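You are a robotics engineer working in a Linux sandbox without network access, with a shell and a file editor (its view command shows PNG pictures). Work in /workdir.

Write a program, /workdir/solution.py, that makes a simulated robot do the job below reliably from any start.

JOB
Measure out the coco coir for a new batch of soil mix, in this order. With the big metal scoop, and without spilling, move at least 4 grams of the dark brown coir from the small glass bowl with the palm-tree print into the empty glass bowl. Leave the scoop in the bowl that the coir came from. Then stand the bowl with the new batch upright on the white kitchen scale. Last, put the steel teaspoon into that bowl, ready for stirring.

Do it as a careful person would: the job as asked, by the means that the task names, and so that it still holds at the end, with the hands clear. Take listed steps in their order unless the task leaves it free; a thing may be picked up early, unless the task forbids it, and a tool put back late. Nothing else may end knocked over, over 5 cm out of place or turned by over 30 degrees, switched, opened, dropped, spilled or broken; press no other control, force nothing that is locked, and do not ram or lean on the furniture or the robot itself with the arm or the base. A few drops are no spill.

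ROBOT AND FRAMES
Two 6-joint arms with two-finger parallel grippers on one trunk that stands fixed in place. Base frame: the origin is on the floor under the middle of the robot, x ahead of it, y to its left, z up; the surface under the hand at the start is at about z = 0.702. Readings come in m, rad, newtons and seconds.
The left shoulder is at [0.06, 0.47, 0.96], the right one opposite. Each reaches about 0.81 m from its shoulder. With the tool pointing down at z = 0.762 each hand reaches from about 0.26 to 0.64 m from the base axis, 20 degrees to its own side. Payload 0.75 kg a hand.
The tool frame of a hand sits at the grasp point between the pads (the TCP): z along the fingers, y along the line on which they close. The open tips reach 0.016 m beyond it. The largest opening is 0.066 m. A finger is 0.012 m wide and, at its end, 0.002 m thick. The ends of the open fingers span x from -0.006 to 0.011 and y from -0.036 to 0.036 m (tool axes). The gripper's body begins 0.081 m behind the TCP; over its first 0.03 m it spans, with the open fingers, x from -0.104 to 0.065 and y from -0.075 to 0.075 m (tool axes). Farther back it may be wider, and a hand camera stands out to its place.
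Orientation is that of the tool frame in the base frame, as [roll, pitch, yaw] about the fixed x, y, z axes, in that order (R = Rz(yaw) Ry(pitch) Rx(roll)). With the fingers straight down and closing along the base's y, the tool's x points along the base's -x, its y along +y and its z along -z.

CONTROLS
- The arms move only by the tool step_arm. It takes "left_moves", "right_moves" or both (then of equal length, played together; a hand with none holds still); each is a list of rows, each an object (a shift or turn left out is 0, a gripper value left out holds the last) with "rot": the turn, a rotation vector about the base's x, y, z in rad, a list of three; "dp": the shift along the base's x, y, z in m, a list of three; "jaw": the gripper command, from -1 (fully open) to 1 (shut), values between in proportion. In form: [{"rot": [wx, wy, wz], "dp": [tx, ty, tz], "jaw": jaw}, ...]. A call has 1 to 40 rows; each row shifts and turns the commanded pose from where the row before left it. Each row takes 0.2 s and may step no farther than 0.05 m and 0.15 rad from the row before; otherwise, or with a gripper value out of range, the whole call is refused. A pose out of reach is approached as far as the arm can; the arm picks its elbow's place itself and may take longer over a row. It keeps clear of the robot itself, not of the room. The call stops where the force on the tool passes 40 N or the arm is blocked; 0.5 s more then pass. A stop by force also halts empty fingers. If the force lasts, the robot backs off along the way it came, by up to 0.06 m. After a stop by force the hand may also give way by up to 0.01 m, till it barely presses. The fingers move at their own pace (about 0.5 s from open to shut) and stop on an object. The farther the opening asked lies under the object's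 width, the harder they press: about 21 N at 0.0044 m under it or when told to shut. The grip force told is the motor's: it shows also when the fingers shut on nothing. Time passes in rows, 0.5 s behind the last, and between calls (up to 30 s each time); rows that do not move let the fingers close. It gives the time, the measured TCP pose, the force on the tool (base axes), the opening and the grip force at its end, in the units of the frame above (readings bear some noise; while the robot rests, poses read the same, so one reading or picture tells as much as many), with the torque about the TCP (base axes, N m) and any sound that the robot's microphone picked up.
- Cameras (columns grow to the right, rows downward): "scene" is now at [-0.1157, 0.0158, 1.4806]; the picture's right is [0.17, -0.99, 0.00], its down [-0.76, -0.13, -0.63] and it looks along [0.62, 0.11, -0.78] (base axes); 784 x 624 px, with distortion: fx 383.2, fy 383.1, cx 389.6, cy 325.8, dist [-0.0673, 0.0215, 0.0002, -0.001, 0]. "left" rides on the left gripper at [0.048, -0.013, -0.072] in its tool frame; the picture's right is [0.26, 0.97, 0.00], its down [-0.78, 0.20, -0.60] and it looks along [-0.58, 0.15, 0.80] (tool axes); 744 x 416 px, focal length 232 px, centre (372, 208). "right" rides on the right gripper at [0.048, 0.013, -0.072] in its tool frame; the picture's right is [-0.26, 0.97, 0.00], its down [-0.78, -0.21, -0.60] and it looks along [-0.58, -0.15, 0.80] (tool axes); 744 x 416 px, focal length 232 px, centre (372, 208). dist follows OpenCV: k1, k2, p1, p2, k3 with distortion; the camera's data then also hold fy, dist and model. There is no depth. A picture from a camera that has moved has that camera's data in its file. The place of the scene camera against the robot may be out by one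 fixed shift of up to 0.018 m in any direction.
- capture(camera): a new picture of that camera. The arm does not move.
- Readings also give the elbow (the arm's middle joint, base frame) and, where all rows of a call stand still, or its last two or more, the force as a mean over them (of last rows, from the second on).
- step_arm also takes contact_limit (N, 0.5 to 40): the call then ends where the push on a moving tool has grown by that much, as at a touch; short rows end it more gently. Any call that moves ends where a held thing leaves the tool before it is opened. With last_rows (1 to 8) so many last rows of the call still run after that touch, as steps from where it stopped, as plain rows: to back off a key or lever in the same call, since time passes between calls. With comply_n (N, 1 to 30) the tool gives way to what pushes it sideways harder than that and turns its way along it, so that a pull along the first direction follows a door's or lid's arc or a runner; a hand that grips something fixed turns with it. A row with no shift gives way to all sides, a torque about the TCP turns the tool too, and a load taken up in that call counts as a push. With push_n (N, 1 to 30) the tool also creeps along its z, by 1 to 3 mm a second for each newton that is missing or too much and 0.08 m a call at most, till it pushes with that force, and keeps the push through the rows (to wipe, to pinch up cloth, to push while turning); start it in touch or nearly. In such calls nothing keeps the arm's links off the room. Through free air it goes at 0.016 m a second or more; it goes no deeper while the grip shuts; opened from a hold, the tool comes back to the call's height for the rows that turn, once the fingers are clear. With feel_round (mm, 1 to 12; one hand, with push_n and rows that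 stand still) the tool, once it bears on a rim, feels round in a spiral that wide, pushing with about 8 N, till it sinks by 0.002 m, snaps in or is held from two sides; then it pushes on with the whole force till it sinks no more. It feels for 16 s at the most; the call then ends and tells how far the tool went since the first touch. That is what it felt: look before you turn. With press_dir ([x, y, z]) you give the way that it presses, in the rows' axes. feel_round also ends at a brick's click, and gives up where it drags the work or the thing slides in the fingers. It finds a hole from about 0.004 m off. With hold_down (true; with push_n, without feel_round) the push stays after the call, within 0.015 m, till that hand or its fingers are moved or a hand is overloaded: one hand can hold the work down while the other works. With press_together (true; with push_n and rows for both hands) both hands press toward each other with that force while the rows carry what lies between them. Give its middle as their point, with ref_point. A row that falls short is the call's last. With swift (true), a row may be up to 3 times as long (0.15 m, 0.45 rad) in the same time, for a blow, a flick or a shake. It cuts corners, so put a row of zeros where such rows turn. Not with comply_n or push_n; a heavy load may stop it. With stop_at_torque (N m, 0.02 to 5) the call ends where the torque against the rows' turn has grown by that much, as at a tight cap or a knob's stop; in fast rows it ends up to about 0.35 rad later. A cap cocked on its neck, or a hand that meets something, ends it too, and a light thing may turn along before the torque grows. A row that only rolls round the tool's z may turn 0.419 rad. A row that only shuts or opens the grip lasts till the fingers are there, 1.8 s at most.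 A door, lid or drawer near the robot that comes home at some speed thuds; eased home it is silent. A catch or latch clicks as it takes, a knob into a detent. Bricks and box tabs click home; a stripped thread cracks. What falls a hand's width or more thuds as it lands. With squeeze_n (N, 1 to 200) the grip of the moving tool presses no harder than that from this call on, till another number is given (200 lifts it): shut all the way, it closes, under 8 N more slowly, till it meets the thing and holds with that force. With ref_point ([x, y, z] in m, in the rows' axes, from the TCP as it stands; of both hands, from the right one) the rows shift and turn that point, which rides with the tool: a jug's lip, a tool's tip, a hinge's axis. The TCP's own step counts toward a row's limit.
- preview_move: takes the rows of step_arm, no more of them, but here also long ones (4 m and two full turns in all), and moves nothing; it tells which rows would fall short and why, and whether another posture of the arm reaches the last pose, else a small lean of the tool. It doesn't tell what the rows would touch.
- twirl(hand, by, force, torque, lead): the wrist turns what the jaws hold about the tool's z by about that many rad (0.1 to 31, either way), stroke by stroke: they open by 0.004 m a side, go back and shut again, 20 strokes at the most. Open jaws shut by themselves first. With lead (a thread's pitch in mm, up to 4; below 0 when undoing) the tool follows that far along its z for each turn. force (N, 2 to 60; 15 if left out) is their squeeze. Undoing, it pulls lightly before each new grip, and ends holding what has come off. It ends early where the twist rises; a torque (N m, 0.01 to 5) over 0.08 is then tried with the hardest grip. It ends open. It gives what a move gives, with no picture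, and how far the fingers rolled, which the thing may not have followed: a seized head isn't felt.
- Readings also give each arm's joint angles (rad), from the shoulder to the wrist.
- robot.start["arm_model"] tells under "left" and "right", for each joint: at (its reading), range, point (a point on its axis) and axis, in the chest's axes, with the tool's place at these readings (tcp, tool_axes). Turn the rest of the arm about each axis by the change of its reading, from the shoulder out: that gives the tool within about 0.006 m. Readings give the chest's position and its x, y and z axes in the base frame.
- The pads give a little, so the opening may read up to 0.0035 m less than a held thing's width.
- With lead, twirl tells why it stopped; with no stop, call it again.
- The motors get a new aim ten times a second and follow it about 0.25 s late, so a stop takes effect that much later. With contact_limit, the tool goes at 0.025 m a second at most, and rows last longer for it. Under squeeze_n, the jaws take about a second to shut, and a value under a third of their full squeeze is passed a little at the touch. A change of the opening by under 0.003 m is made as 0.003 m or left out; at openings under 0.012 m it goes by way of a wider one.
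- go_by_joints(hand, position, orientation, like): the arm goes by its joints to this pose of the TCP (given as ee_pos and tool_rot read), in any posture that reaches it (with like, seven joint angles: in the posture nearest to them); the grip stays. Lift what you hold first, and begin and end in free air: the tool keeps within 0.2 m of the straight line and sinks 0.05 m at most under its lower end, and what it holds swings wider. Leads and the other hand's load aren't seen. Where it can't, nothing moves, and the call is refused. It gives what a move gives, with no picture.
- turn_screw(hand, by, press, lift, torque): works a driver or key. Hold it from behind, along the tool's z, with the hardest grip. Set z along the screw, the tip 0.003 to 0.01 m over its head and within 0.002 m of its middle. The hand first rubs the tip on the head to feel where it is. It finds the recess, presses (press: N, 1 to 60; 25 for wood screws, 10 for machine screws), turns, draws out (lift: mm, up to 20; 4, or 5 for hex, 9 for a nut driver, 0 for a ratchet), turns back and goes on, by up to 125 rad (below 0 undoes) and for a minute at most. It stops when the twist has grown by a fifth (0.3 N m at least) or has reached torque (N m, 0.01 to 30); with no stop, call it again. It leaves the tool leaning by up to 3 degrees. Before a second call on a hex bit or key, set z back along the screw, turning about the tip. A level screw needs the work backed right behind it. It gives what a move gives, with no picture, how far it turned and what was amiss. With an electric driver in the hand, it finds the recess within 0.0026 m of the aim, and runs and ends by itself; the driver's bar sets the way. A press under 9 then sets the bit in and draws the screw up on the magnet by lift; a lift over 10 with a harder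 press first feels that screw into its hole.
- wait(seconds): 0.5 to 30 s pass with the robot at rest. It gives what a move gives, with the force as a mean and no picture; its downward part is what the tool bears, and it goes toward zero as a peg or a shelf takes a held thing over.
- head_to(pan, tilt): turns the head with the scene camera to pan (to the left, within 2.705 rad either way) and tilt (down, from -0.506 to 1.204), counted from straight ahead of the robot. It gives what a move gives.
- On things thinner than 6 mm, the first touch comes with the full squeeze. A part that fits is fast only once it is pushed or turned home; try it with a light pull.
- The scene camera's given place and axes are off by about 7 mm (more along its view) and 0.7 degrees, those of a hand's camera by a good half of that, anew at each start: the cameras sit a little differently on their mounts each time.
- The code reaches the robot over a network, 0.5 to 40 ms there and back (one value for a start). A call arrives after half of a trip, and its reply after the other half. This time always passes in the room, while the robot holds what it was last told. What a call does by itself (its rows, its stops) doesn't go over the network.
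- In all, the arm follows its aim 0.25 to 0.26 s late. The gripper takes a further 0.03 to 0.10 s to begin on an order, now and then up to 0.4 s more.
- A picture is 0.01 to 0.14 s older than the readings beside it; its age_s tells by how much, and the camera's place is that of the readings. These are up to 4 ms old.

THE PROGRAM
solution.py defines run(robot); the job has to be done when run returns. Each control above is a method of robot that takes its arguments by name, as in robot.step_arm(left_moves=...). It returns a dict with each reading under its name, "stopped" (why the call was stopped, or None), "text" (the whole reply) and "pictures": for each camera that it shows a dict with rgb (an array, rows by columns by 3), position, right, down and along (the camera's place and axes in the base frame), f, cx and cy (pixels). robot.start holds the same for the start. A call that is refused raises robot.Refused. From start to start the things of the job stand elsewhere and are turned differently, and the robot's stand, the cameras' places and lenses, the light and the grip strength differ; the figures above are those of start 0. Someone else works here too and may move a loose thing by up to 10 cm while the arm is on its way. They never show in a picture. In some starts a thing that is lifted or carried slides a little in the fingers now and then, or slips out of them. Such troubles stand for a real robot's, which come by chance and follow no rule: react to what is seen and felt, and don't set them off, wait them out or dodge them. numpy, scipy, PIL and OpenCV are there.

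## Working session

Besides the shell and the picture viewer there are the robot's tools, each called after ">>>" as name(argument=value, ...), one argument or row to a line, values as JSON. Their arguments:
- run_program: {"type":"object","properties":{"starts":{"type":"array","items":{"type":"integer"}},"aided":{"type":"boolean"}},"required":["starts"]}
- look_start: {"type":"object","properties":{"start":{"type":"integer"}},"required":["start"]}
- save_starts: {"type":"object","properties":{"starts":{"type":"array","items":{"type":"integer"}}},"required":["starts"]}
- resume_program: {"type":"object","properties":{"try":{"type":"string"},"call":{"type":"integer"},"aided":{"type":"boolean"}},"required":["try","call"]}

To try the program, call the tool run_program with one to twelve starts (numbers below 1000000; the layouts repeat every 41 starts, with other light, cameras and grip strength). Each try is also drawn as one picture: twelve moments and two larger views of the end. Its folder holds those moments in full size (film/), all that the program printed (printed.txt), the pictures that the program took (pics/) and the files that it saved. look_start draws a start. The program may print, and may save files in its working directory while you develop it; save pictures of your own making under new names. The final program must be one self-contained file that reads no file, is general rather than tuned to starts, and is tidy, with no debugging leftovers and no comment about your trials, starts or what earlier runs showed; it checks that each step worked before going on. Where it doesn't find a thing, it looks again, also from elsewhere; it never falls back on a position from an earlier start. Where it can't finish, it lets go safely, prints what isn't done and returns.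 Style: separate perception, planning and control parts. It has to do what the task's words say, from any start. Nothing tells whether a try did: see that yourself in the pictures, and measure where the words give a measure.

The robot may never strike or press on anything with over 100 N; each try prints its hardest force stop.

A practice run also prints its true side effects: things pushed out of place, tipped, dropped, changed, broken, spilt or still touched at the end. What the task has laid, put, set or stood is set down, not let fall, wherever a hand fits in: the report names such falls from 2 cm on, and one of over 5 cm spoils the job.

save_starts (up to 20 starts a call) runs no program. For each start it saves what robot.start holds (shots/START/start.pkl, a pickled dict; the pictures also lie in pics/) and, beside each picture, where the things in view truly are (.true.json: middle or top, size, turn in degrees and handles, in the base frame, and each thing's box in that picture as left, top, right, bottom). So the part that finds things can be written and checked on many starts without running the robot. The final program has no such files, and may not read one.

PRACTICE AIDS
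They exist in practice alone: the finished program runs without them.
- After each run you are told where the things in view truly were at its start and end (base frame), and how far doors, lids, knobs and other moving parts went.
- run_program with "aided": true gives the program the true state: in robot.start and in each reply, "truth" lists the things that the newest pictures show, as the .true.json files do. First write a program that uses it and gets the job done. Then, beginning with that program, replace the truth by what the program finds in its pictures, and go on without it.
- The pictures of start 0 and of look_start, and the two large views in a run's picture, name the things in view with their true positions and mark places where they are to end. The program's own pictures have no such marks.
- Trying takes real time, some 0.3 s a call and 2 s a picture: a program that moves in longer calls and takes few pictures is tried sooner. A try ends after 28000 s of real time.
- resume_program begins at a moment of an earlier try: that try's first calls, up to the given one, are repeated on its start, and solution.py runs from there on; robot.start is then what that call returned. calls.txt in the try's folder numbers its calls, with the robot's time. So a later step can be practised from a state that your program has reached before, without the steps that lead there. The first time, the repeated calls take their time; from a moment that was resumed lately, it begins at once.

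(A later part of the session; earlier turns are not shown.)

>>> run_program(
  starts=[218,219,220,221,225,226,227,230],
  aided=false,
)

```text
start 218: the program ran to its end; ended at 881 s after 413 calls; force stops 0; side effects: none; picture: runs/035_start218/film.png
truly, at the start (base frame, m): flour scoop middle [0.31, -0.22, 0.723], turned 90.0 degrees; small palm-print bowl middle [0.437, -0.21, 0.738], turned 86.0 degrees; medium palm-print bowl middle [0.37, 0.0, 0.742], turned -90.0 degrees; kitchen scale pan top [0.338, 0.19, 0.72], turned -90.0 degrees; teaspoon middle [0.542, 0.059, 0.709], turned -26.0 degrees; kitchen scale middle [0.32, 0.19, 0.711], turned -90.0 degrees; kitchen scale tare button middle [0.234, 0.135, 0.721], slid to -0.0 (shut 0.0, open 0.002); small nursery pot middle [0.495, -0.37, 0.744], turned -90.0 degrees; potted climbing plant middle [0.69, -0.32, 0.815], turned -90.0 degrees; small flamingo bowl middle [0.61, 0.245, 0.738], turned -35.0 degrees; plain glass tumbler middle [0.515, 0.375, 0.745], turned -20.0 degrees
truly, at the end (base frame, m): flour scoop middle [0.402, -0.17, 0.79], turned 135.0 degrees; small palm-print bowl middle [0.437, -0.21, 0.738], turned 86.0 degrees; medium palm-print bowl middle [0.338, 0.19, 0.76], turned -92.0 degrees; kitchen scale pan top [0.338, 0.19, 0.72], turned -90.0 degrees; teaspoon middle [0.332, 0.199, 0.759], turned -45.0 degrees; small nursery pot middle [0.495, -0.37, 0.744], turned -90.0 degrees; wooden spoon middle [0.25, -0.65, 0.71], turned -90.0 degrees; plain glass tumbler middle [0.515, 0.375, 0.745], turned -20.0 degrees; measuring jug middle [0.5, -0.8, 0.774], turned -70.0 degrees
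truly, parts that move: kitchen scale tare button slides from 0 (shut) to 2 (open) mm: -0 at the start, -0 to -0 on the way, -0 at the end

start 219: the program ran to its end; ended at 2119 s after 1114 calls; force stops 0; side effects: teaspoon was dropped, not set down; teaspoon was let fall 14 cm into its place; picture: runs/035_start219/film.png
truly, at the start (base frame, m): flour scoop middle [0.255, -0.361, 0.723], turned 133.0 degrees; small palm-print bowl middle [0.46, -0.22, 0.738], turned -90.0 degrees; medium palm-print bowl middle [0.37, -0.05, 0.742], turned -90.0 degrees; kitchen scale pan top [0.338, 0.14, 0.72], turned -90.0 degrees; teaspoon middle [0.552, -0.054, 0.709], turned -150.0 degrees; small nursery pot middle [0.495, -0.42, 0.744], turned -90.0 degrees; potted climbing plant middle [0.69, -0.37, 0.815], turned -90.0 degrees; kitchen scale tare button middle [0.234, 0.085, 0.721], slid to -0.0 (shut 0.0, open 0.002); kitchen scale middle [0.32, 0.14, 0.711], turned -90.0 degrees
truly, at the end (base frame, m): flour scoop middle [0.438, -0.265, 0.788], turned -116.0 degrees; small palm-print bowl middle [0.46, -0.22, 0.738], turned -90.0 degrees; medium palm-print bowl middle [0.339, 0.138, 0.76], turned -92.0 degrees; kitchen scale pan top [0.338, 0.14, 0.72], turned -90.0 degrees; teaspoon middle [0.334, 0.018, 0.713], turned -56.0 degrees; small nursery pot middle [0.495, -0.42, 0.744], turned -90.0 degrees; plain glass tumbler middle [0.515, 0.325, 0.745], turned -20.0 degrees; wooden spoon middle [0.25, -0.7, 0.71], turned -90.0 degrees
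truly, parts that move: kitchen scale tare button slides from 0 (shut) to 2 (open) mm: -0 at the start, -0 to -0 on the way, -0 at the end
Stopped, since the teaspoon isn't where it was last seen. Not done: putting the teaspoon in.

start 220: the program ran to its end; ended at 606 s after 305 calls; force stops 0; side effects: none; picture: runs/035_start220/film.png
truly, at the start (base frame, m): flour scoop middle [0.274, -0.17, 0.723], turned -75.0 degrees; small palm-print bowl middle [0.51, -0.02, 0.738], turned -90.0 degrees; medium palm-print bowl middle [0.42, 0.15, 0.742], turned -90.0 degrees; kitchen scale pan top [0.388, 0.34, 0.72], turned -90.0 degrees; teaspoon middle [0.638, 0.153, 0.709], turned 103.0 degrees; kitchen scale middle [0.37, 0.34, 0.711], turned -90.0 degrees; kitchen scale tare button middle [0.284, 0.285, 0.721], slid to -0.0 (shut 0.0, open 0.002); small nursery pot middle [0.545, -0.22, 0.744], turned -90.0 degrees; small flamingo bowl middle [0.66, 0.395, 0.738], turned -35.0 degrees; plain glass tumbler middle [0.565, 0.525, 0.745], turned -20.0 degrees
truly, at the end (base frame, m): flour scoop middle [0.467, 0.009, 0.79], turned 150.0 degrees; small palm-print bowl middle [0.51, -0.02, 0.738], turned -90.0 degrees; medium palm-print bowl middle [0.386, 0.341, 0.76], turned -98.0 degrees; kitchen scale pan top [0.388, 0.34, 0.72], turned -90.0 degrees; teaspoon middle [0.373, 0.336, 0.76], turned 29.0 degrees; wooden spoon middle [0.3, -0.5, 0.71], turned -90.0 degrees; kitchen scale middle [0.37, 0.34, 0.711], turned -90.0 degrees; measuring jug middle [0.55, -0.65, 0.774], turned -70.0 degrees; plain glass tumbler middle [0.565, 0.525, 0.745], turned -20.0 degrees; kitchen scale tare button middle [0.284, 0.285, 0.721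], slid to -0.0 (shut 0.0, open 0.002)
truly, parts that move: kitchen scale tare button slides from 0 (shut) to 2 (open) mm: -0 at the start, -0 to -0 on the way, -0 at the end; plant mister bottle trigger turns from 0 (shut) to 20 (open) degrees: -0 at the start, -0 to -0 on the way, -0 at the end

start 221: the program ran to its end; ended at 596 s after 302 calls; force stops 0; side effects: none; picture: runs/035_start221/film.png
truly, at the start (base frame, m): flour scoop middle [0.25, -0.205, 0.723], turned -160.0 degrees; small palm-print bowl middle [0.46, -0.17, 0.738], turned -90.0 degrees; medium palm-print bowl middle [0.37, 0.0, 0.742], turned -90.0 degrees; kitchen scale pan top [0.338, 0.19, 0.72], turned -90.0 degrees; teaspoon middle [0.579, 0.058, 0.709], turned -86.0 degrees; kitchen scale middle [0.32, 0.19, 0.711], turned -90.0 degrees; kitchen scale tare button middle [0.234, 0.135, 0.721], slid to -0.0 (shut 0.0, open 0.002); small nursery pot middle [0.495, -0.37, 0.744], turned -90.0 degrees; plain glass tumbler middle [0.515, 0.375, 0.745], turned -20.0 degrees; small flamingo bowl middle [0.61, 0.245, 0.738], turned -35.0 degrees; potted climbing plant middle [0.69, -0.32, 0.815], turned -90.0 degrees
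truly, at the end (base frame, m): flour scoop middle [0.445, -0.217, 0.789], turned -104.0 degrees; small palm-print bowl middle [0.46, -0.17, 0.738], turned -90.0 degrees; medium palm-print bowl middle [0.339, 0.191, 0.76], turned -93.0 degrees; kitchen scale pan top [0.338, 0.19, 0.72], turned -90.0 degrees; teaspoon middle [0.309, 0.195, 0.77], turned -30.0 degrees; small nursery pot middle [0.495, -0.37, 0.744], turned -90.0 degrees; wooden spoon middle [0.25, -0.65, 0.71], turned -90.0 degrees; plain glass tumbler middle [0.515, 0.375, 0.745], turned -20.0 degrees; measuring jug middle [0.5, -0.8, 0.774], turned -70.0 degrees
truly, parts that move: kitchen scale tare button slides from 0 (shut) to 2 (open) mm: -0 at the start, -0 to -0 on the way, -0 at the end

start 225: the program ran to its end; ended at 633 s after 305 calls; force stops 0; side effects: none; picture: runs/035_start225/film.png
truly, at the start (base frame, m): flour scoop middle [0.281, -0.253, 0.723], turned -136.0 degrees; small palm-print bowl middle [0.473, -0.173, 0.738], turned 177.0 degrees; medium palm-print bowl middle [0.42, 0.05, 0.742], turned -90.0 degrees; kitchen scale pan top [0.388, 0.24, 0.72], turned -90.0 degrees; teaspoon middle [0.53, 0.15, 0.709], turned -90.0 degrees; kitchen scale tare button middle [0.284, 0.185, 0.721], slid to -0.0 (shut 0.0, open 0.002); kitchen scale middle [0.37, 0.24, 0.711], turned -90.0 degrees; small nursery pot middle [0.545, -0.32, 0.744], turned -90.0 degrees; potted climbing plant middle [0.74, -0.27, 0.815], turned -90.0 degrees
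truly, at the end (base frame, m): flour scoop middle [0.46, -0.219, 0.788], turned -103.0 degrees; small palm-print bowl middle [0.473, -0.173, 0.738], turned 177.0 degrees; medium palm-print bowl middle [0.387, 0.242, 0.76], turned -96.0 degrees; kitchen scale pan top [0.388, 0.24, 0.72], turned -90.0 degrees; teaspoon middle [0.361, 0.226, 0.77], turned 16.0 degrees; wooden spoon middle [0.3, -0.6, 0.71], turned -90.0 degrees; plain glass tumbler middle [0.565, 0.425, 0.745], turned -20.0 degrees; measuring jug middle [0.55, -0.75, 0.774], turned -70.0 degrees; small nursery pot middle [0.545, -0.32, 0.744], turned -90.0 degrees
truly, parts that move: kitchen scale tare button slides from 0 (shut) to 2 (open) mm: -0 at the start, -0 to -0 on the way, -0 at the end; right table drawer slides from 0 (shut) to 300 (open) mm: 0 at the start, 0 to 0 on the way, 0 at the end

start 226: the program ran to its end; ended at 714 s after 352 calls; force stops 0; side effects: none; picture: runs/035_start226/film.png
truly, at the start (base frame, m): flour scoop middle [0.25, -0.157, 0.723], turned -4.0 degrees; small palm-print bowl middle [0.46, -0.07, 0.738], turned -90.0 degrees; medium palm-print bowl middle [0.37, 0.1, 0.742], turned -90.0 degrees; kitchen scale pan top [0.338, 0.29, 0.72], turned -90.0 degrees; teaspoon middle [0.581, 0.134, 0.709], turned 22.0 degrees; kitchen scale middle [0.32, 0.29, 0.711], turned -90.0 degrees; kitchen scale tare button middle [0.234, 0.235, 0.721], slid to -0.0 (shut 0.0, open 0.002); small nursery pot middle [0.495, -0.27, 0.744], turned -90.0 degrees; potted climbing plant middle [0.69, -0.22, 0.815], turned -90.0 degrees; small flamingo bowl middle [0.61, 0.345, 0.738], turned -35.0 degrees; plain glass tumbler middle [0.515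, 0.475, 0.745], turned -20.0 degrees
truly, at the end (base frame, m): flour scoop middle [0.417, -0.043, 0.789], turned 148.0 degrees; small palm-print bowl middle [0.46, -0.07, 0.738], turned -90.0 degrees; medium palm-print bowl middle [0.335, 0.292, 0.76], turned -97.0 degrees; kitchen scale pan top [0.338, 0.29, 0.72], turned -90.0 degrees; teaspoon middle [0.326, 0.297, 0.759], turned -29.0 degrees; wooden spoon middle [0.25, -0.55, 0.71], turned -90.0 degrees; plain glass tumbler middle [0.515, 0.475, 0.745], turned -20.0 degrees; measuring jug middle [0.5, -0.7, 0.774], turned -70.0 degrees; kitchen scale middle [0.32, 0.29, 0.711], turned -90.0 degrees; small nursery pot middle [0.495, -0.27, 0.744], turned -90.0 degrees
truly, parts that move: kitchen scale tare button slides from 0 (shut) to 2 (open) mm: -0 at the start, -0 to -0 on the way, -0 at the end

start 227: the program ran to its end; ended at 832 s after 428 calls; force stops 0; side effects: none; picture: runs/035_start227/film.png
truly, at the start (base frame, m): flour scoop middle [0.309, -0.176, 0.723], turned 78.0 degrees; small palm-print bowl middle [0.51, -0.02, 0.738], turned -90.0 degrees; medium palm-print bowl middle [0.42, 0.15, 0.742], turned -90.0 degrees; kitchen scale pan top [0.388, 0.34, 0.72], turned -90.0 degrees; teaspoon middle [0.622, 0.16, 0.709], turned 56.0 degrees; kitchen scale tare button middle [0.284, 0.285, 0.721], slid to -0.0 (shut 0.0, open 0.002); kitchen scale middle [0.37, 0.34, 0.711], turned -90.0 degrees; small nursery pot middle [0.545, -0.22, 0.744], turned -90.0 degrees
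truly, at the end (base frame, m): flour scoop middle [0.47, 0.007, 0.786], turned 145.0 degrees; small palm-print bowl middle [0.51, -0.02, 0.738], turned -90.0 degrees; medium palm-print bowl middle [0.385, 0.341, 0.76], turned -97.0 degrees; kitchen scale pan top [0.388, 0.34, 0.72], turned -90.0 degrees; teaspoon middle [0.373, 0.347, 0.76], turned -15.0 degrees; wooden spoon middle [0.3, -0.5, 0.71], turned -90.0 degrees; measuring jug middle [0.55, -0.65, 0.774], turned -70.0 degrees; kitchen scale middle [0.37, 0.34, 0.711], turned -90.0 degrees; plain glass tumbler middle [0.565, 0.525, 0.745], turned -20.0 degrees; kitchen scale tare button middle [0.284, 0.285, 0.721], slid to -0.0 (shut 0.0, open 0.002)
truly, parts that move: kitchen scale tare button slides from 0 (shut) to 2 (open) mm: -0 at the start, -0 to -0 on the way, -0 at the end; plant mister bottle trigger turns from 0 (shut) to 20 (open) degrees: -0 at the start, -0 to -0 on the way, -0 at the end

start 230: the program ran to its end; ended at 609 s after 304 calls; force stops 0; side effects: none; picture: runs/035_start230/film.png
truly, at the start (base frame, m): flour scoop middle [0.305, -0.331, 0.723], turned -79.0 degrees; small palm-print bowl middle [0.46, -0.17, 0.738], turned -90.0 degrees; medium palm-print bowl middle [0.37, 0.0, 0.742], turned -90.0 degrees; kitchen scale pan top [0.338, 0.19, 0.72], turned -90.0 degrees; teaspoon middle [0.537, -0.013, 0.709], turned 134.0 degrees; kitchen scale tare button middle [0.234, 0.135, 0.721], slid to -0.0 (shut 0.0, open 0.002); kitchen scale middle [0.32, 0.19, 0.711], turned -90.0 degrees; small flamingo bowl middle [0.61, 0.245, 0.738], turned -35.0 degrees; plain glass tumbler middle [0.515, 0.375, 0.745], turned -20.0 degrees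; small nursery pot middle [0.495, -0.37, 0.744], turned -90.0 degrees
truly, at the end (base frame, m): flour scoop middle [0.434, -0.214, 0.789], turned -119.0 degrees; small palm-print bowl middle [0.46, -0.17, 0.738], turned -90.0 degrees; medium palm-print bowl middle [0.339, 0.187, 0.76], turned -92.0 degrees; kitchen scale pan top [0.338, 0.19, 0.72], turned -90.0 degrees; teaspoon middle [0.326, 0.18, 0.759], turned 19.0 degrees; small nursery pot middle [0.495, -0.37, 0.744], turned -90.0 degrees; wooden spoon middle [0.25, -0.65, 0.71], turned -90.0 degrees; plain glass tumbler middle [0.515, 0.375, 0.745], turned -20.0 degrees
truly, parts that move: kitchen scale tare button slides from 0 (shut) to 2 (open) mm: -0 at the start, -0 to -0 on the way, -0 at the end
```

```bash
cd /workdir/runs/035_start219; cat printed.txt; ls . pics | head -30; ls pics | wc -l; grep -n -i "left the tool\|stopp" calls.txt | head -20; sed -n 1,5p calls.txt | cut -c1-250
```

```text
Stopped, since the teaspoon isn't where it was last seen. Not done: putting the teaspoon in.
.:
calls.txt
film
film.png
pics
printed.txt
solution.py

pics:
000_left.json
000_left.png
000_right.json
000_right.png
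000_scene.json
000_scene.png
008_right.json
008_right.png
011_right.json
011_right.png
015_right.json
015_right.png
018_right.json
018_right.png
022_right.json
022_right.png
026_right.json
026_right.png
030_right.json
030_right.png
034_right.json
762
1 2.2 s step_arm
2 6.5 s step_arm
3 7.7 s head_to
4 11.3 s step_arm
5 12.3 s wait
```

View /workdir/runs/035_start219/film.png

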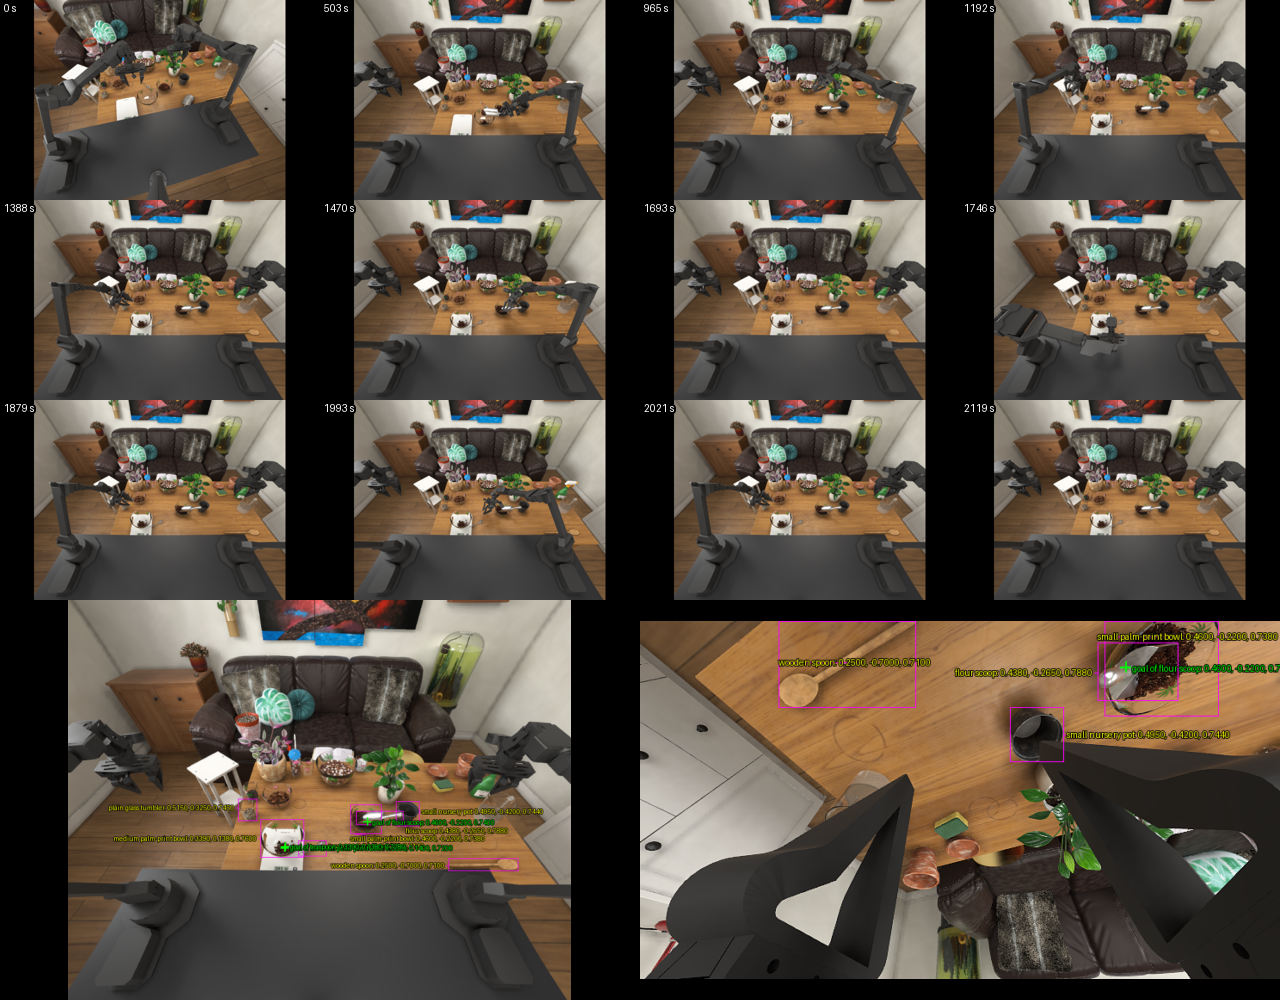

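```bash
cd /workdir/runs/035_start219; awk '{printf "%s:%s:%s ", $1,$2,substr($4,1,1)}' calls.txt | tr ' ' '\n' | sed -n '400,620p' | tr '\n' ' '; echo; ls pics/*.png | sed 's/pics\///; s/.png//' | sort -n | tr '\n' ' ' | cut -c1-5200; cat /workdir/dev/mont.py
```

```text
400:815.9:s 401:816.9:w 402:817.0:c 403:822.4:s 404:825.4:s 405:826.4:w 406:826.4:c 407:826.5:c 408:831.4:s 409:832.4:w 410:832.4:c 411:832.5:c 412:836.3:s 413:839.6:s 414:840.6:w 415:840.7:c 416:840.7:c 417:846.2:s 418:847.2:w 419:847.2:c 420:847.3:c 421:856.4:s 422:857.3:s 423:863.2:s 424:864.3:w 425:864.3:c 426:864.4:c 427:873.5:s 428:874.6:s 429:875.6:w 430:875.6:c 431:878.8:s 432:879.8:w 433:879.9:c 434:883.2:s 435:884.3:w 436:884.3:c 437:887.8:s 438:888.8:w 439:888.8:c 440:895.7:s 441:896.7:w 442:896.8:c 443:900.9:s 444:901.9:w 445:901.9:c 446:908.7:s 447:909.7:w 448:909.7:c 449:912.5:s 450:915.8:s 451:916.9:w 452:916.9:c 453:919.8:s 454:920.9:w 455:920.9:c 456:924.0:s 457:925.1:w 458:925.1:c 459:928.0:s 460:929.0:w 461:929.1:c 462:935.1:s 463:936.2:w 464:936.2:c 465:940.2:s 466:941.2:w 467:941.3:c 468:948.4:s 469:949.5:w 470:949.5:c 471:952.3:s 472:952.3:c 473:959.3:s 474:960.3:w 475:960.4:c 476:963.8:s 477:964.8:w 478:964.9:c 479:964.9:c 480:970.1:s 481:973.6:s 482:974.7:w 483:974.7:c 484:974.8:c 485:979.1:s 486:981.8:s 487:982.8:w 488:982.9:c 489:982.9:c 490:986.1:s 491:990.5:s 492:991.5:w 493:991.5:c 494:991.6:c 495:996.2:s 496:997.2:w 497:997.2:c 498:997.3:c 499:1002.8:s 500:1006.7:s 501:1007.7:w 502:1007.8:c 503:1010.5:s 504:1011.5:w 505:1011.6:c 506:1016.0:s 507:1017.0:w 508:1017.1:c 509:1021.2:s 510:1022.2:w 511:1022.2:c 512:1029.2:s 513:1030.2:w 514:1030.2:c 515:1035.5:s 516:1036.5:w 517:1036.6:c 518:1043.7:s 519:1044.8:w 520:1044.8:c 521:1047.4:s 522:1051.3:s 523:1052.4:w 524:1052.4:c 525:1055.0:s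 526:1056.0:w 527:1056.0:c 528:1059.2:s 529:1060.2:w 530:1060.2:c 531:1062.6:s 532:1063.6:w 533:1063.7:c 534:1070.1:s 535:1071.1:w 536:1071.1:c 537:1076.1:s 538:1077.1:w 539:1077.1:c 540:1084.3:s 541:1085.3:w 542:1085.3:c 543:1087.9:s 544:1087.9:c 545:1095.7:s 546:1096.8:w 547:1096.8:c 548:1100.3:s 549:1101.3:w 550:1101.3:c 551:1101.4:c 552:1105.9:s 553:1109.4:s 554:1110.5:w 555:1110.5:c 556:1110.5:c 557:1114.9:s 558:1117.7:s 559:1118.7:w 560:1118.7:c 561:1118.8:c 562:1121.9:s 563:1125.9:s 564:1126.9:w 565:1126.9:c 566:1127.0:c 567:1131.2:s 568:1132.2:w 569:1132.2:c 570:1132.3:c 571:1137.6:s 572:1141.4:s 573:1142.4:w 574:1142.4:c 575:1145.2:s 576:1146.2:w 577:1146.2:c 578:1149.5:s 579:1150.5:w 580:1150.6:c 581:1153.8:s 582:1154.8:w 583:1154.9:c 584:1162.1:s 585:1163.1:w 586:1163.2:c 587:1168.4:s 588:1169.4:w 589:1169.5:c 590:1176.6:s 591:1177.6:w 592:1177.7:c 593:1180.2:s 594:1184.0:s 595:1185.0:w 596:1185.0:c 597:1187.8:s 598:1188.8:w 599:1188.8:c 600:1192.0:s 601:1193.0:w 602:1193.0:c 603:1195.4:s 604:1196.4:w 605:1196.4:c 606:1203.2:s 607:1204.3:w 608:1204.3:c 609:1208.7:s 610:1209.7:w 611:1209.8:c 612:1216.5:s 613:1217.5:w 614:1217.6:c 615:1220.1:s 616:1220.2:c 617:1225.8:s 618:1226.8:w 619:1226.8:c 620:1230.2:s 
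000_left 000_right 000_scene 008_right 011_right 015_right 018_right 022_right 026_right 030_right 034_right 039_left 042_left 046_left 049_left 053_left 057_left 061_left 065_left 067_scene 071_right 074_right 075_scene 080_right 081_scene 096_right 099_right 100_scene 107_right 108_scene 121_left 124_left 129_right 130_scene 135_left 138_left 141_right 142_scene 148_left 151_left 155_right 156_scene 160_left 164_left 167_right 168_scene 177_left 180_left 183_right 184_scene 188_left 192_left 195_right 196_scene 206_left 209_left 212_right 213_scene 217_left 218_scene 221_left 224_left 227_right 228_scene 232_left 235_left 238_right 239_scene 248_left 251_left 254_right 255_scene 259_left 262_left 266_right 267_scene 277_left 280_left 283_right 284_scene 288_left 289_scene 292_left 295_left 298_right 299_scene 303_left 306_left 309_right 310_scene 319_right 322_right 323_scene 326_right 329_right 330_scene 335_left 336_scene 345_right 348_right 351_left 352_scene 356_right 359_right 362_left 363_scene 372_left 375_left 376_scene 380_right 383_right 384_scene 388_right 389_scene 402_right 405_right 406_scene 411_left 412_scene 420_right 424_right 427_left 428_scene 434_left 438_right 439_scene 442_right 443_scene 447_left 448_scene 451_left 452_scene 457_right 458_scene 462_right 465_right 468_right 471_right 474_right 477_right 480_right 485_left 488_left 491_left 494_left 497_left 500_left 503_left 505_scene 508_right 511_right 512_scene 516_left 517_scene 521_right 522_scene 526_left 527_scene 530_left 531_scene 535_right 538_right 541_right 544_right 547_right 550_right 553_right 558_left 561_left 564_left 567_left 570_left 573_left 576_left 578_scene 581_right 584_right 585_scene 589_left 590_scene 594_right 595_scene 599_left 600_scene 603_left 604_scene 608_right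 611_right 614_right 617_right 620_right 623_right 626_right 630_left 633_left 637_left 640_left 643_left 646_left 649_left 651_scene 654_right 657_right 658_scene 662_left 663_scene 667_right 668_scene 672_left 673_scene 676_left 677_scene 681_right 684_right 687_right 690_right 693_right 696_right 699_right 703_left 706_left 709_left 712_left 716_left 719_left 722_left 724_scene 727_right 730_right 731_scene 735_left 736_scene 740_right 741_scene 745_left 746_scene 749_left 750_scene 754_right 757_right 760_right 764_right 767_right 768_scene 773_left 774_scene 777_left 778_scene 781_left 782_scene 786_right 787_scene 790_right 793_right 796_right 799_right 802_right 805_right 808_right 811_right 815_left 818_left 821_left 824_left 827_left 830_left 833_left 837_left 839_scene 842_right 845_right 846_scene 850_left 851_scene 855_right 856_scene 860_left 861_scene 864_left 865_scene 869_right 872_right 875_right 878_right 881_right 884_right 887_right 890_right 894_left 897_left 900_left 903_left 906_left 909_left 912_left 915_left 918_scene 921_right 924_right 925_scene 929_left 930_scene 934_right 935_scene 939_left 940_scene 943_left 944_scene 948_right 951_right 954_right 957_right 960_right 963_right 966_right 969_right 973_left 976_left 979_left 982_left 985_left 988_left 991_left 994_left 996_scene 999_right 1002_right 1003_scene 1007_left 1008_scene 1012_right 1013_scene 1017_left 1018_scene 1021_left 1022_scene 1026_right 1029_right 1032_right 1035_right 1038_right 1041_right 1044_right 1047_right 1051_left 1054_left 1057_left 1060_left 1063_left 1066_left 1069_left 1072_left 1074_scene 1077_right 1080_right 1081_scene 1085_left 1086_scene 1090_right 1091_scene 1095_left 1096_scene 1099_left 1100_scene 1104_right 1107_right 1110_right 1113_right 1116_right 1119_right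 1122_right 1125_right 1129_left 1132_left 1135_left 1138_left 1141_left 1144_left 1147_left 1150_left 1152_scene 
import sys, cv2, numpy as np
def montage(ims, cols, out, scale=1.0, labels=None):
    ims=[cv2.resize(i,None,fx=scale,fy=scale,interpolation=cv2.INTER_AREA if scale<1 else cv2.INTER_CUBIC) if scale!=1 else i.copy() for i in ims]
    h=max(i.shape[0] for i in ims); w=max(i.shape[1] for i in ims)
    rows=(len(ims)+cols-1)//cols
    M=np.zeros((rows*h,cols*w,3),np.uint8)
    for k,i in enumerate(ims):
        if i.ndim==2: i=cv2.cvtColor(i,cv2.COLOR_GRAY2BGR)
        if labels is not None: cv2.putText(i,str(labels[k]),(3,14),0,0.5,(0,255,255),1)
        M[(k//cols)*h:(k//cols)*h+i.shape[0],(k%cols)*w:(k%cols)*w+i.shape[1]]=i
    cv2.imwrite(out,M)
if __name__=='__main__':
    out,cols,scale=sys.argv[1],int(sys.argv[2]),float(sys.argv[3])
    montage([cv2.imread(f) for f in sys.argv[4:]],cols,out,scale,[f.split('/')[-1] for f in sys.argv[4:]])
```

```bash
cd /workdir/runs/035_start219/pics; python3 /workdir/dev/mont.py /workdir/view/m1.png 3 0.7 383_right.png 388_right.png 402_right.png 405_right.png 411_left.png 420_right.png 424_right.png 427_left.png 434_left.png 438_right.png 442_right.png 447_left.png
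```

```text
(no output)
```

View /workdir/view/m1.png

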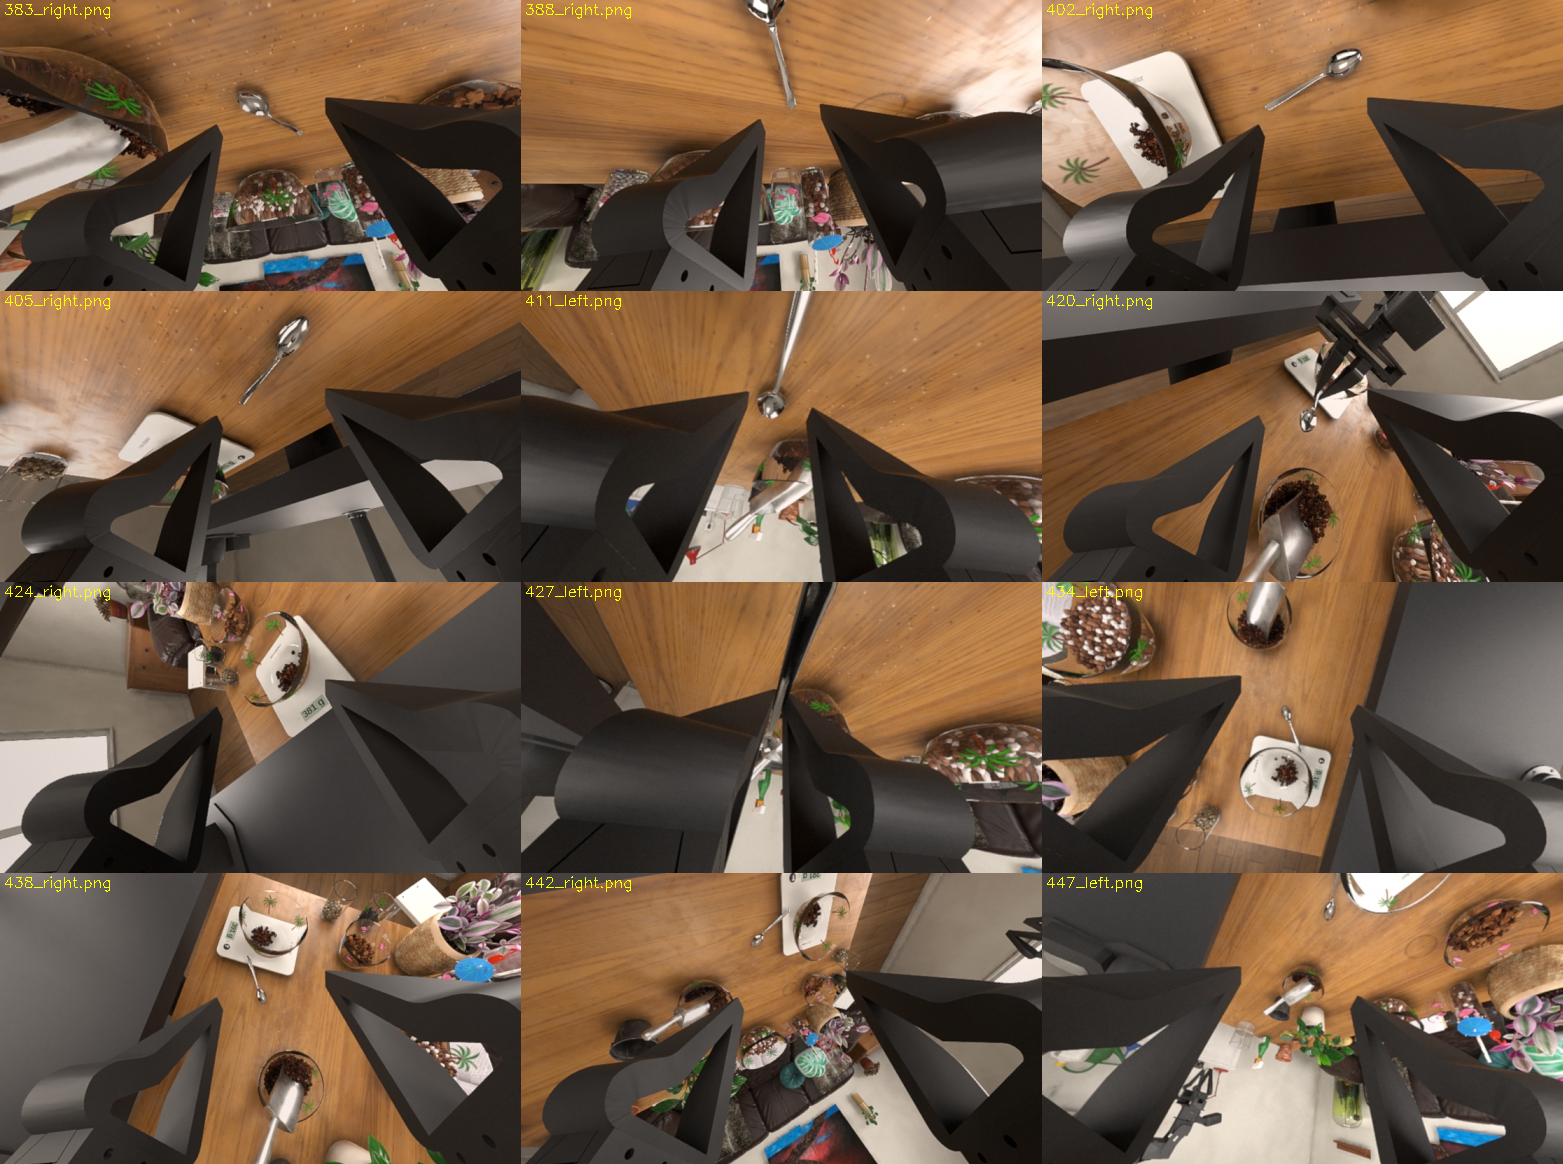

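```bash
cd /workdir/runs; for d in $(grep -l "left the tool" 0[23]*/out.txt | xargs -n1 dirname); do echo "== $d"; grep -n -B3 -A5 "STOPPED.*left the tool" $d/out.txt | grep "held \|STOPPED\|MOVED\|grasp\|locate" | cut -c1-175 | sed 's/^[0-9]*[-:] *//' | head -8; done 2>&1 | head -150
```

```text
== 027_start11
#11 locate scoop v31-32 [ 271 -374  726] ypr[-69   0  13] ev 0.65/146 other 0.39/151 moved [ 1 -3 -1] 2deg 0.5s
MOVED 122 flour scoop [0.28, -0.39, 0.723] 111.0 -> [0.279, -0.39, 0.723] 111.0 tilt 22
STOPPED 123 stopped in row 6 (right hand): the held thing left the tool; the commanded pose is now the measured one
TROUBLE 123 the right arm stopped: stopped in row 6 (right hand): the held thing left the tool; the commanded pose is now the measured one
#12 locate scoop v33-35 [ 313 -383  726] ypr[-60  -2  10] ev 0.57/367 other 0.31/364 moved [  45  -10 -104] 10deg 0.5s
[132 v36 t266] grasp scoop
#26 locate scoop v64-65 [ 295 -400  727] ypr[-59  -1  13] ev 0.47/87 other 0.20/112 moved [-5  7  0] 1deg 0.5s
MOVED 264 flour scoop [0.31, -0.421, 0.723] 120.0 -> [0.309, -0.421, 0.723] 120.0 tilt 22
== 030_start58
#47 locate teaspoon v95-96 [407  44 702] ypr[-151    0    0] ev 0.53/135 other 0.28/113 moved [ 1  1 -2] 0deg 0.2s
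MOVED 310 teaspoon [0.407, 0.041, 0.709] -152.0 -> [0.407, 0.041, 0.709] -152.0 tilt 1
STOPPED 311 stopped in row 8 (left hand): the held thing left the tool; the commanded pose is now the measured one
TROUBLE 311 the left arm stopped: stopped in row 8 (left hand): the held thing left the tool; the commanded pose is now the measured one
#48 locate teaspoon v97-99 [421  48 702] ypr[-151    0    0] ev 0.49/270 other 0.21/217 moved [ 14   1 -69] 1deg 0.2s
#49 locate batch bowl v97-99 [388 242 720] ypr[-2  0  0] ev 0.49/161 other 0.06/109 moved [-1  1  0] 0deg 0.2s
MOVED 330 flour scoop [0.428, -0.158, 0.789] -179.0 -> [0.428, -0.158, 0.789] -179.0 tilt 37
MOVED 331 teaspoon [0.421, 0.045, 0.709] -154.0 -> [0.421, 0.045, 0.709] -154.0 tilt 9
== 030_start60
#60 locate teaspoon v131-132 [364   1 702] ypr[-165    0    0] ev 0.59/137 other 0.39/86 moved [1 0 0] 0deg 0.2s
MOVED 428 teaspoon [0.364, 0.003, 0.709] -164.0 -> [0.365, 0.003, 0.709] -165.0 tilt 2
STOPPED 429 stopped in row 9 (left hand): the held thing left the tool; the commanded pose is now the measured one
TROUBLE 429 the left arm stopped: stopped in row 9 (left hand): the held thing left the tool; the commanded pose is now the measured one
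#61 locate teaspoon v133-135 [393  16 702] ypr[-161    0    0] ev 0.54/234 other 0.23/270 moved [ 29  15 -85] 4deg 0.2s
#62 locate batch bowl v133-135 [338 186 720] ypr[-2  0  0] ev 0.39/231 other 0.04/163 moved [0 0 0] 0deg 0.2s
== 030_start65
#44 locate teaspoon v97-98 [555 117 702] ypr[-68   0   1] ev 0.48/170 other 0.26/127 moved [-1  1  0] 1deg 0.2s
MOVED 320 teaspoon [0.555, 0.108, 0.709] -69.0 -> [0.557, 0.108, 0.709] -70.0 tilt 2
STOPPED 321 stopped in row 5 (left hand): the held thing left the tool; the commanded pose is now the measured one
TROUBLE 321 the left arm stopped: stopped in row 5 (left hand): the held thing left the tool; the commanded pose is now the measured one
#45 locate teaspoon v99-101 [548 123 702] ypr[-68   0   1] ev 0.46/270 other 0.22/270 moved [ -3   1 -49] 1deg 0.3s
#46 locate batch bowl v99-101 [334 244 720] ypr[-4  0  0] ev 0.38/180 other 0.08/117 moved [-2 -3  0] 0deg 0.2s
== 033_start101
held scoop open 0.0146 F [-1. -0.  4.] hold [-30  -2  10] ypr[  -2  -58 -177] ([0.366, -0.085, 0.828], 16)
#18 locate batch bowl v42-45 [368  -5 701] ypr[0 0 0] ev 0.58/209 other 0.08/173 moved [0 0 0] 0deg 0.2s
STOPPED 150 stopped in row 32 (right hand): the held thing left the tool; the commanded pose is now the measured one
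TROUBLE 150 the right arm stopped: stopped in row 32 (right hand): the held thing left the tool; the commanded pose is now the measured one
#19 locate scoop v46-48 [398 -59 785] ypr[123  26 -12] ev 0.49/376 other 0.18/388 moved [  3   4 -68] 33deg 1.2s
== 034_start83
held batch bowl open 0.0026 F [ 4. -6. -9.] hold [-23  76  70] ypr[-166    1 -163] ([0.422, -0.047, 0.774], 6)
#39 locate scale v87-90 [364 137 702] ypr[-1  0  0] ev 0.64/237 other 0.30/260 moved [-1  1  0] 0deg 0.4s
STOPPED 297 stopped in row 16 (left hand): the held thing left the tool; the commanded pose is now the measured one
TROUBLE 297 the left arm stopped: stopped in row 16 (left hand): the held thing left the tool; the commanded pose is now the measured one
#40 locate batch bowl v91-93 [392  68 720] ypr[-11   0   0] ev 0.55/278 other 0.06/237 moved [  0 -22 -43] 2deg 0.3s
#41 locate scale v91-93 [363 136 702] ypr[0 0 0] ev 0.57/279 other 0.32/257 moved [-1 -1  0] 0deg 0.2s
#56 locate teaspoon v120-121 [346 -50 702] ypr[2 0 0] ev 0.49/86 other 0.10/90 moved [-1  1  0] 1deg 0.2s
MOVED 407 teaspoon [0.355, -0.045, 0.709] 5.0 -> [0.355, -0.048, 0.713] -2.0 tilt 92
```

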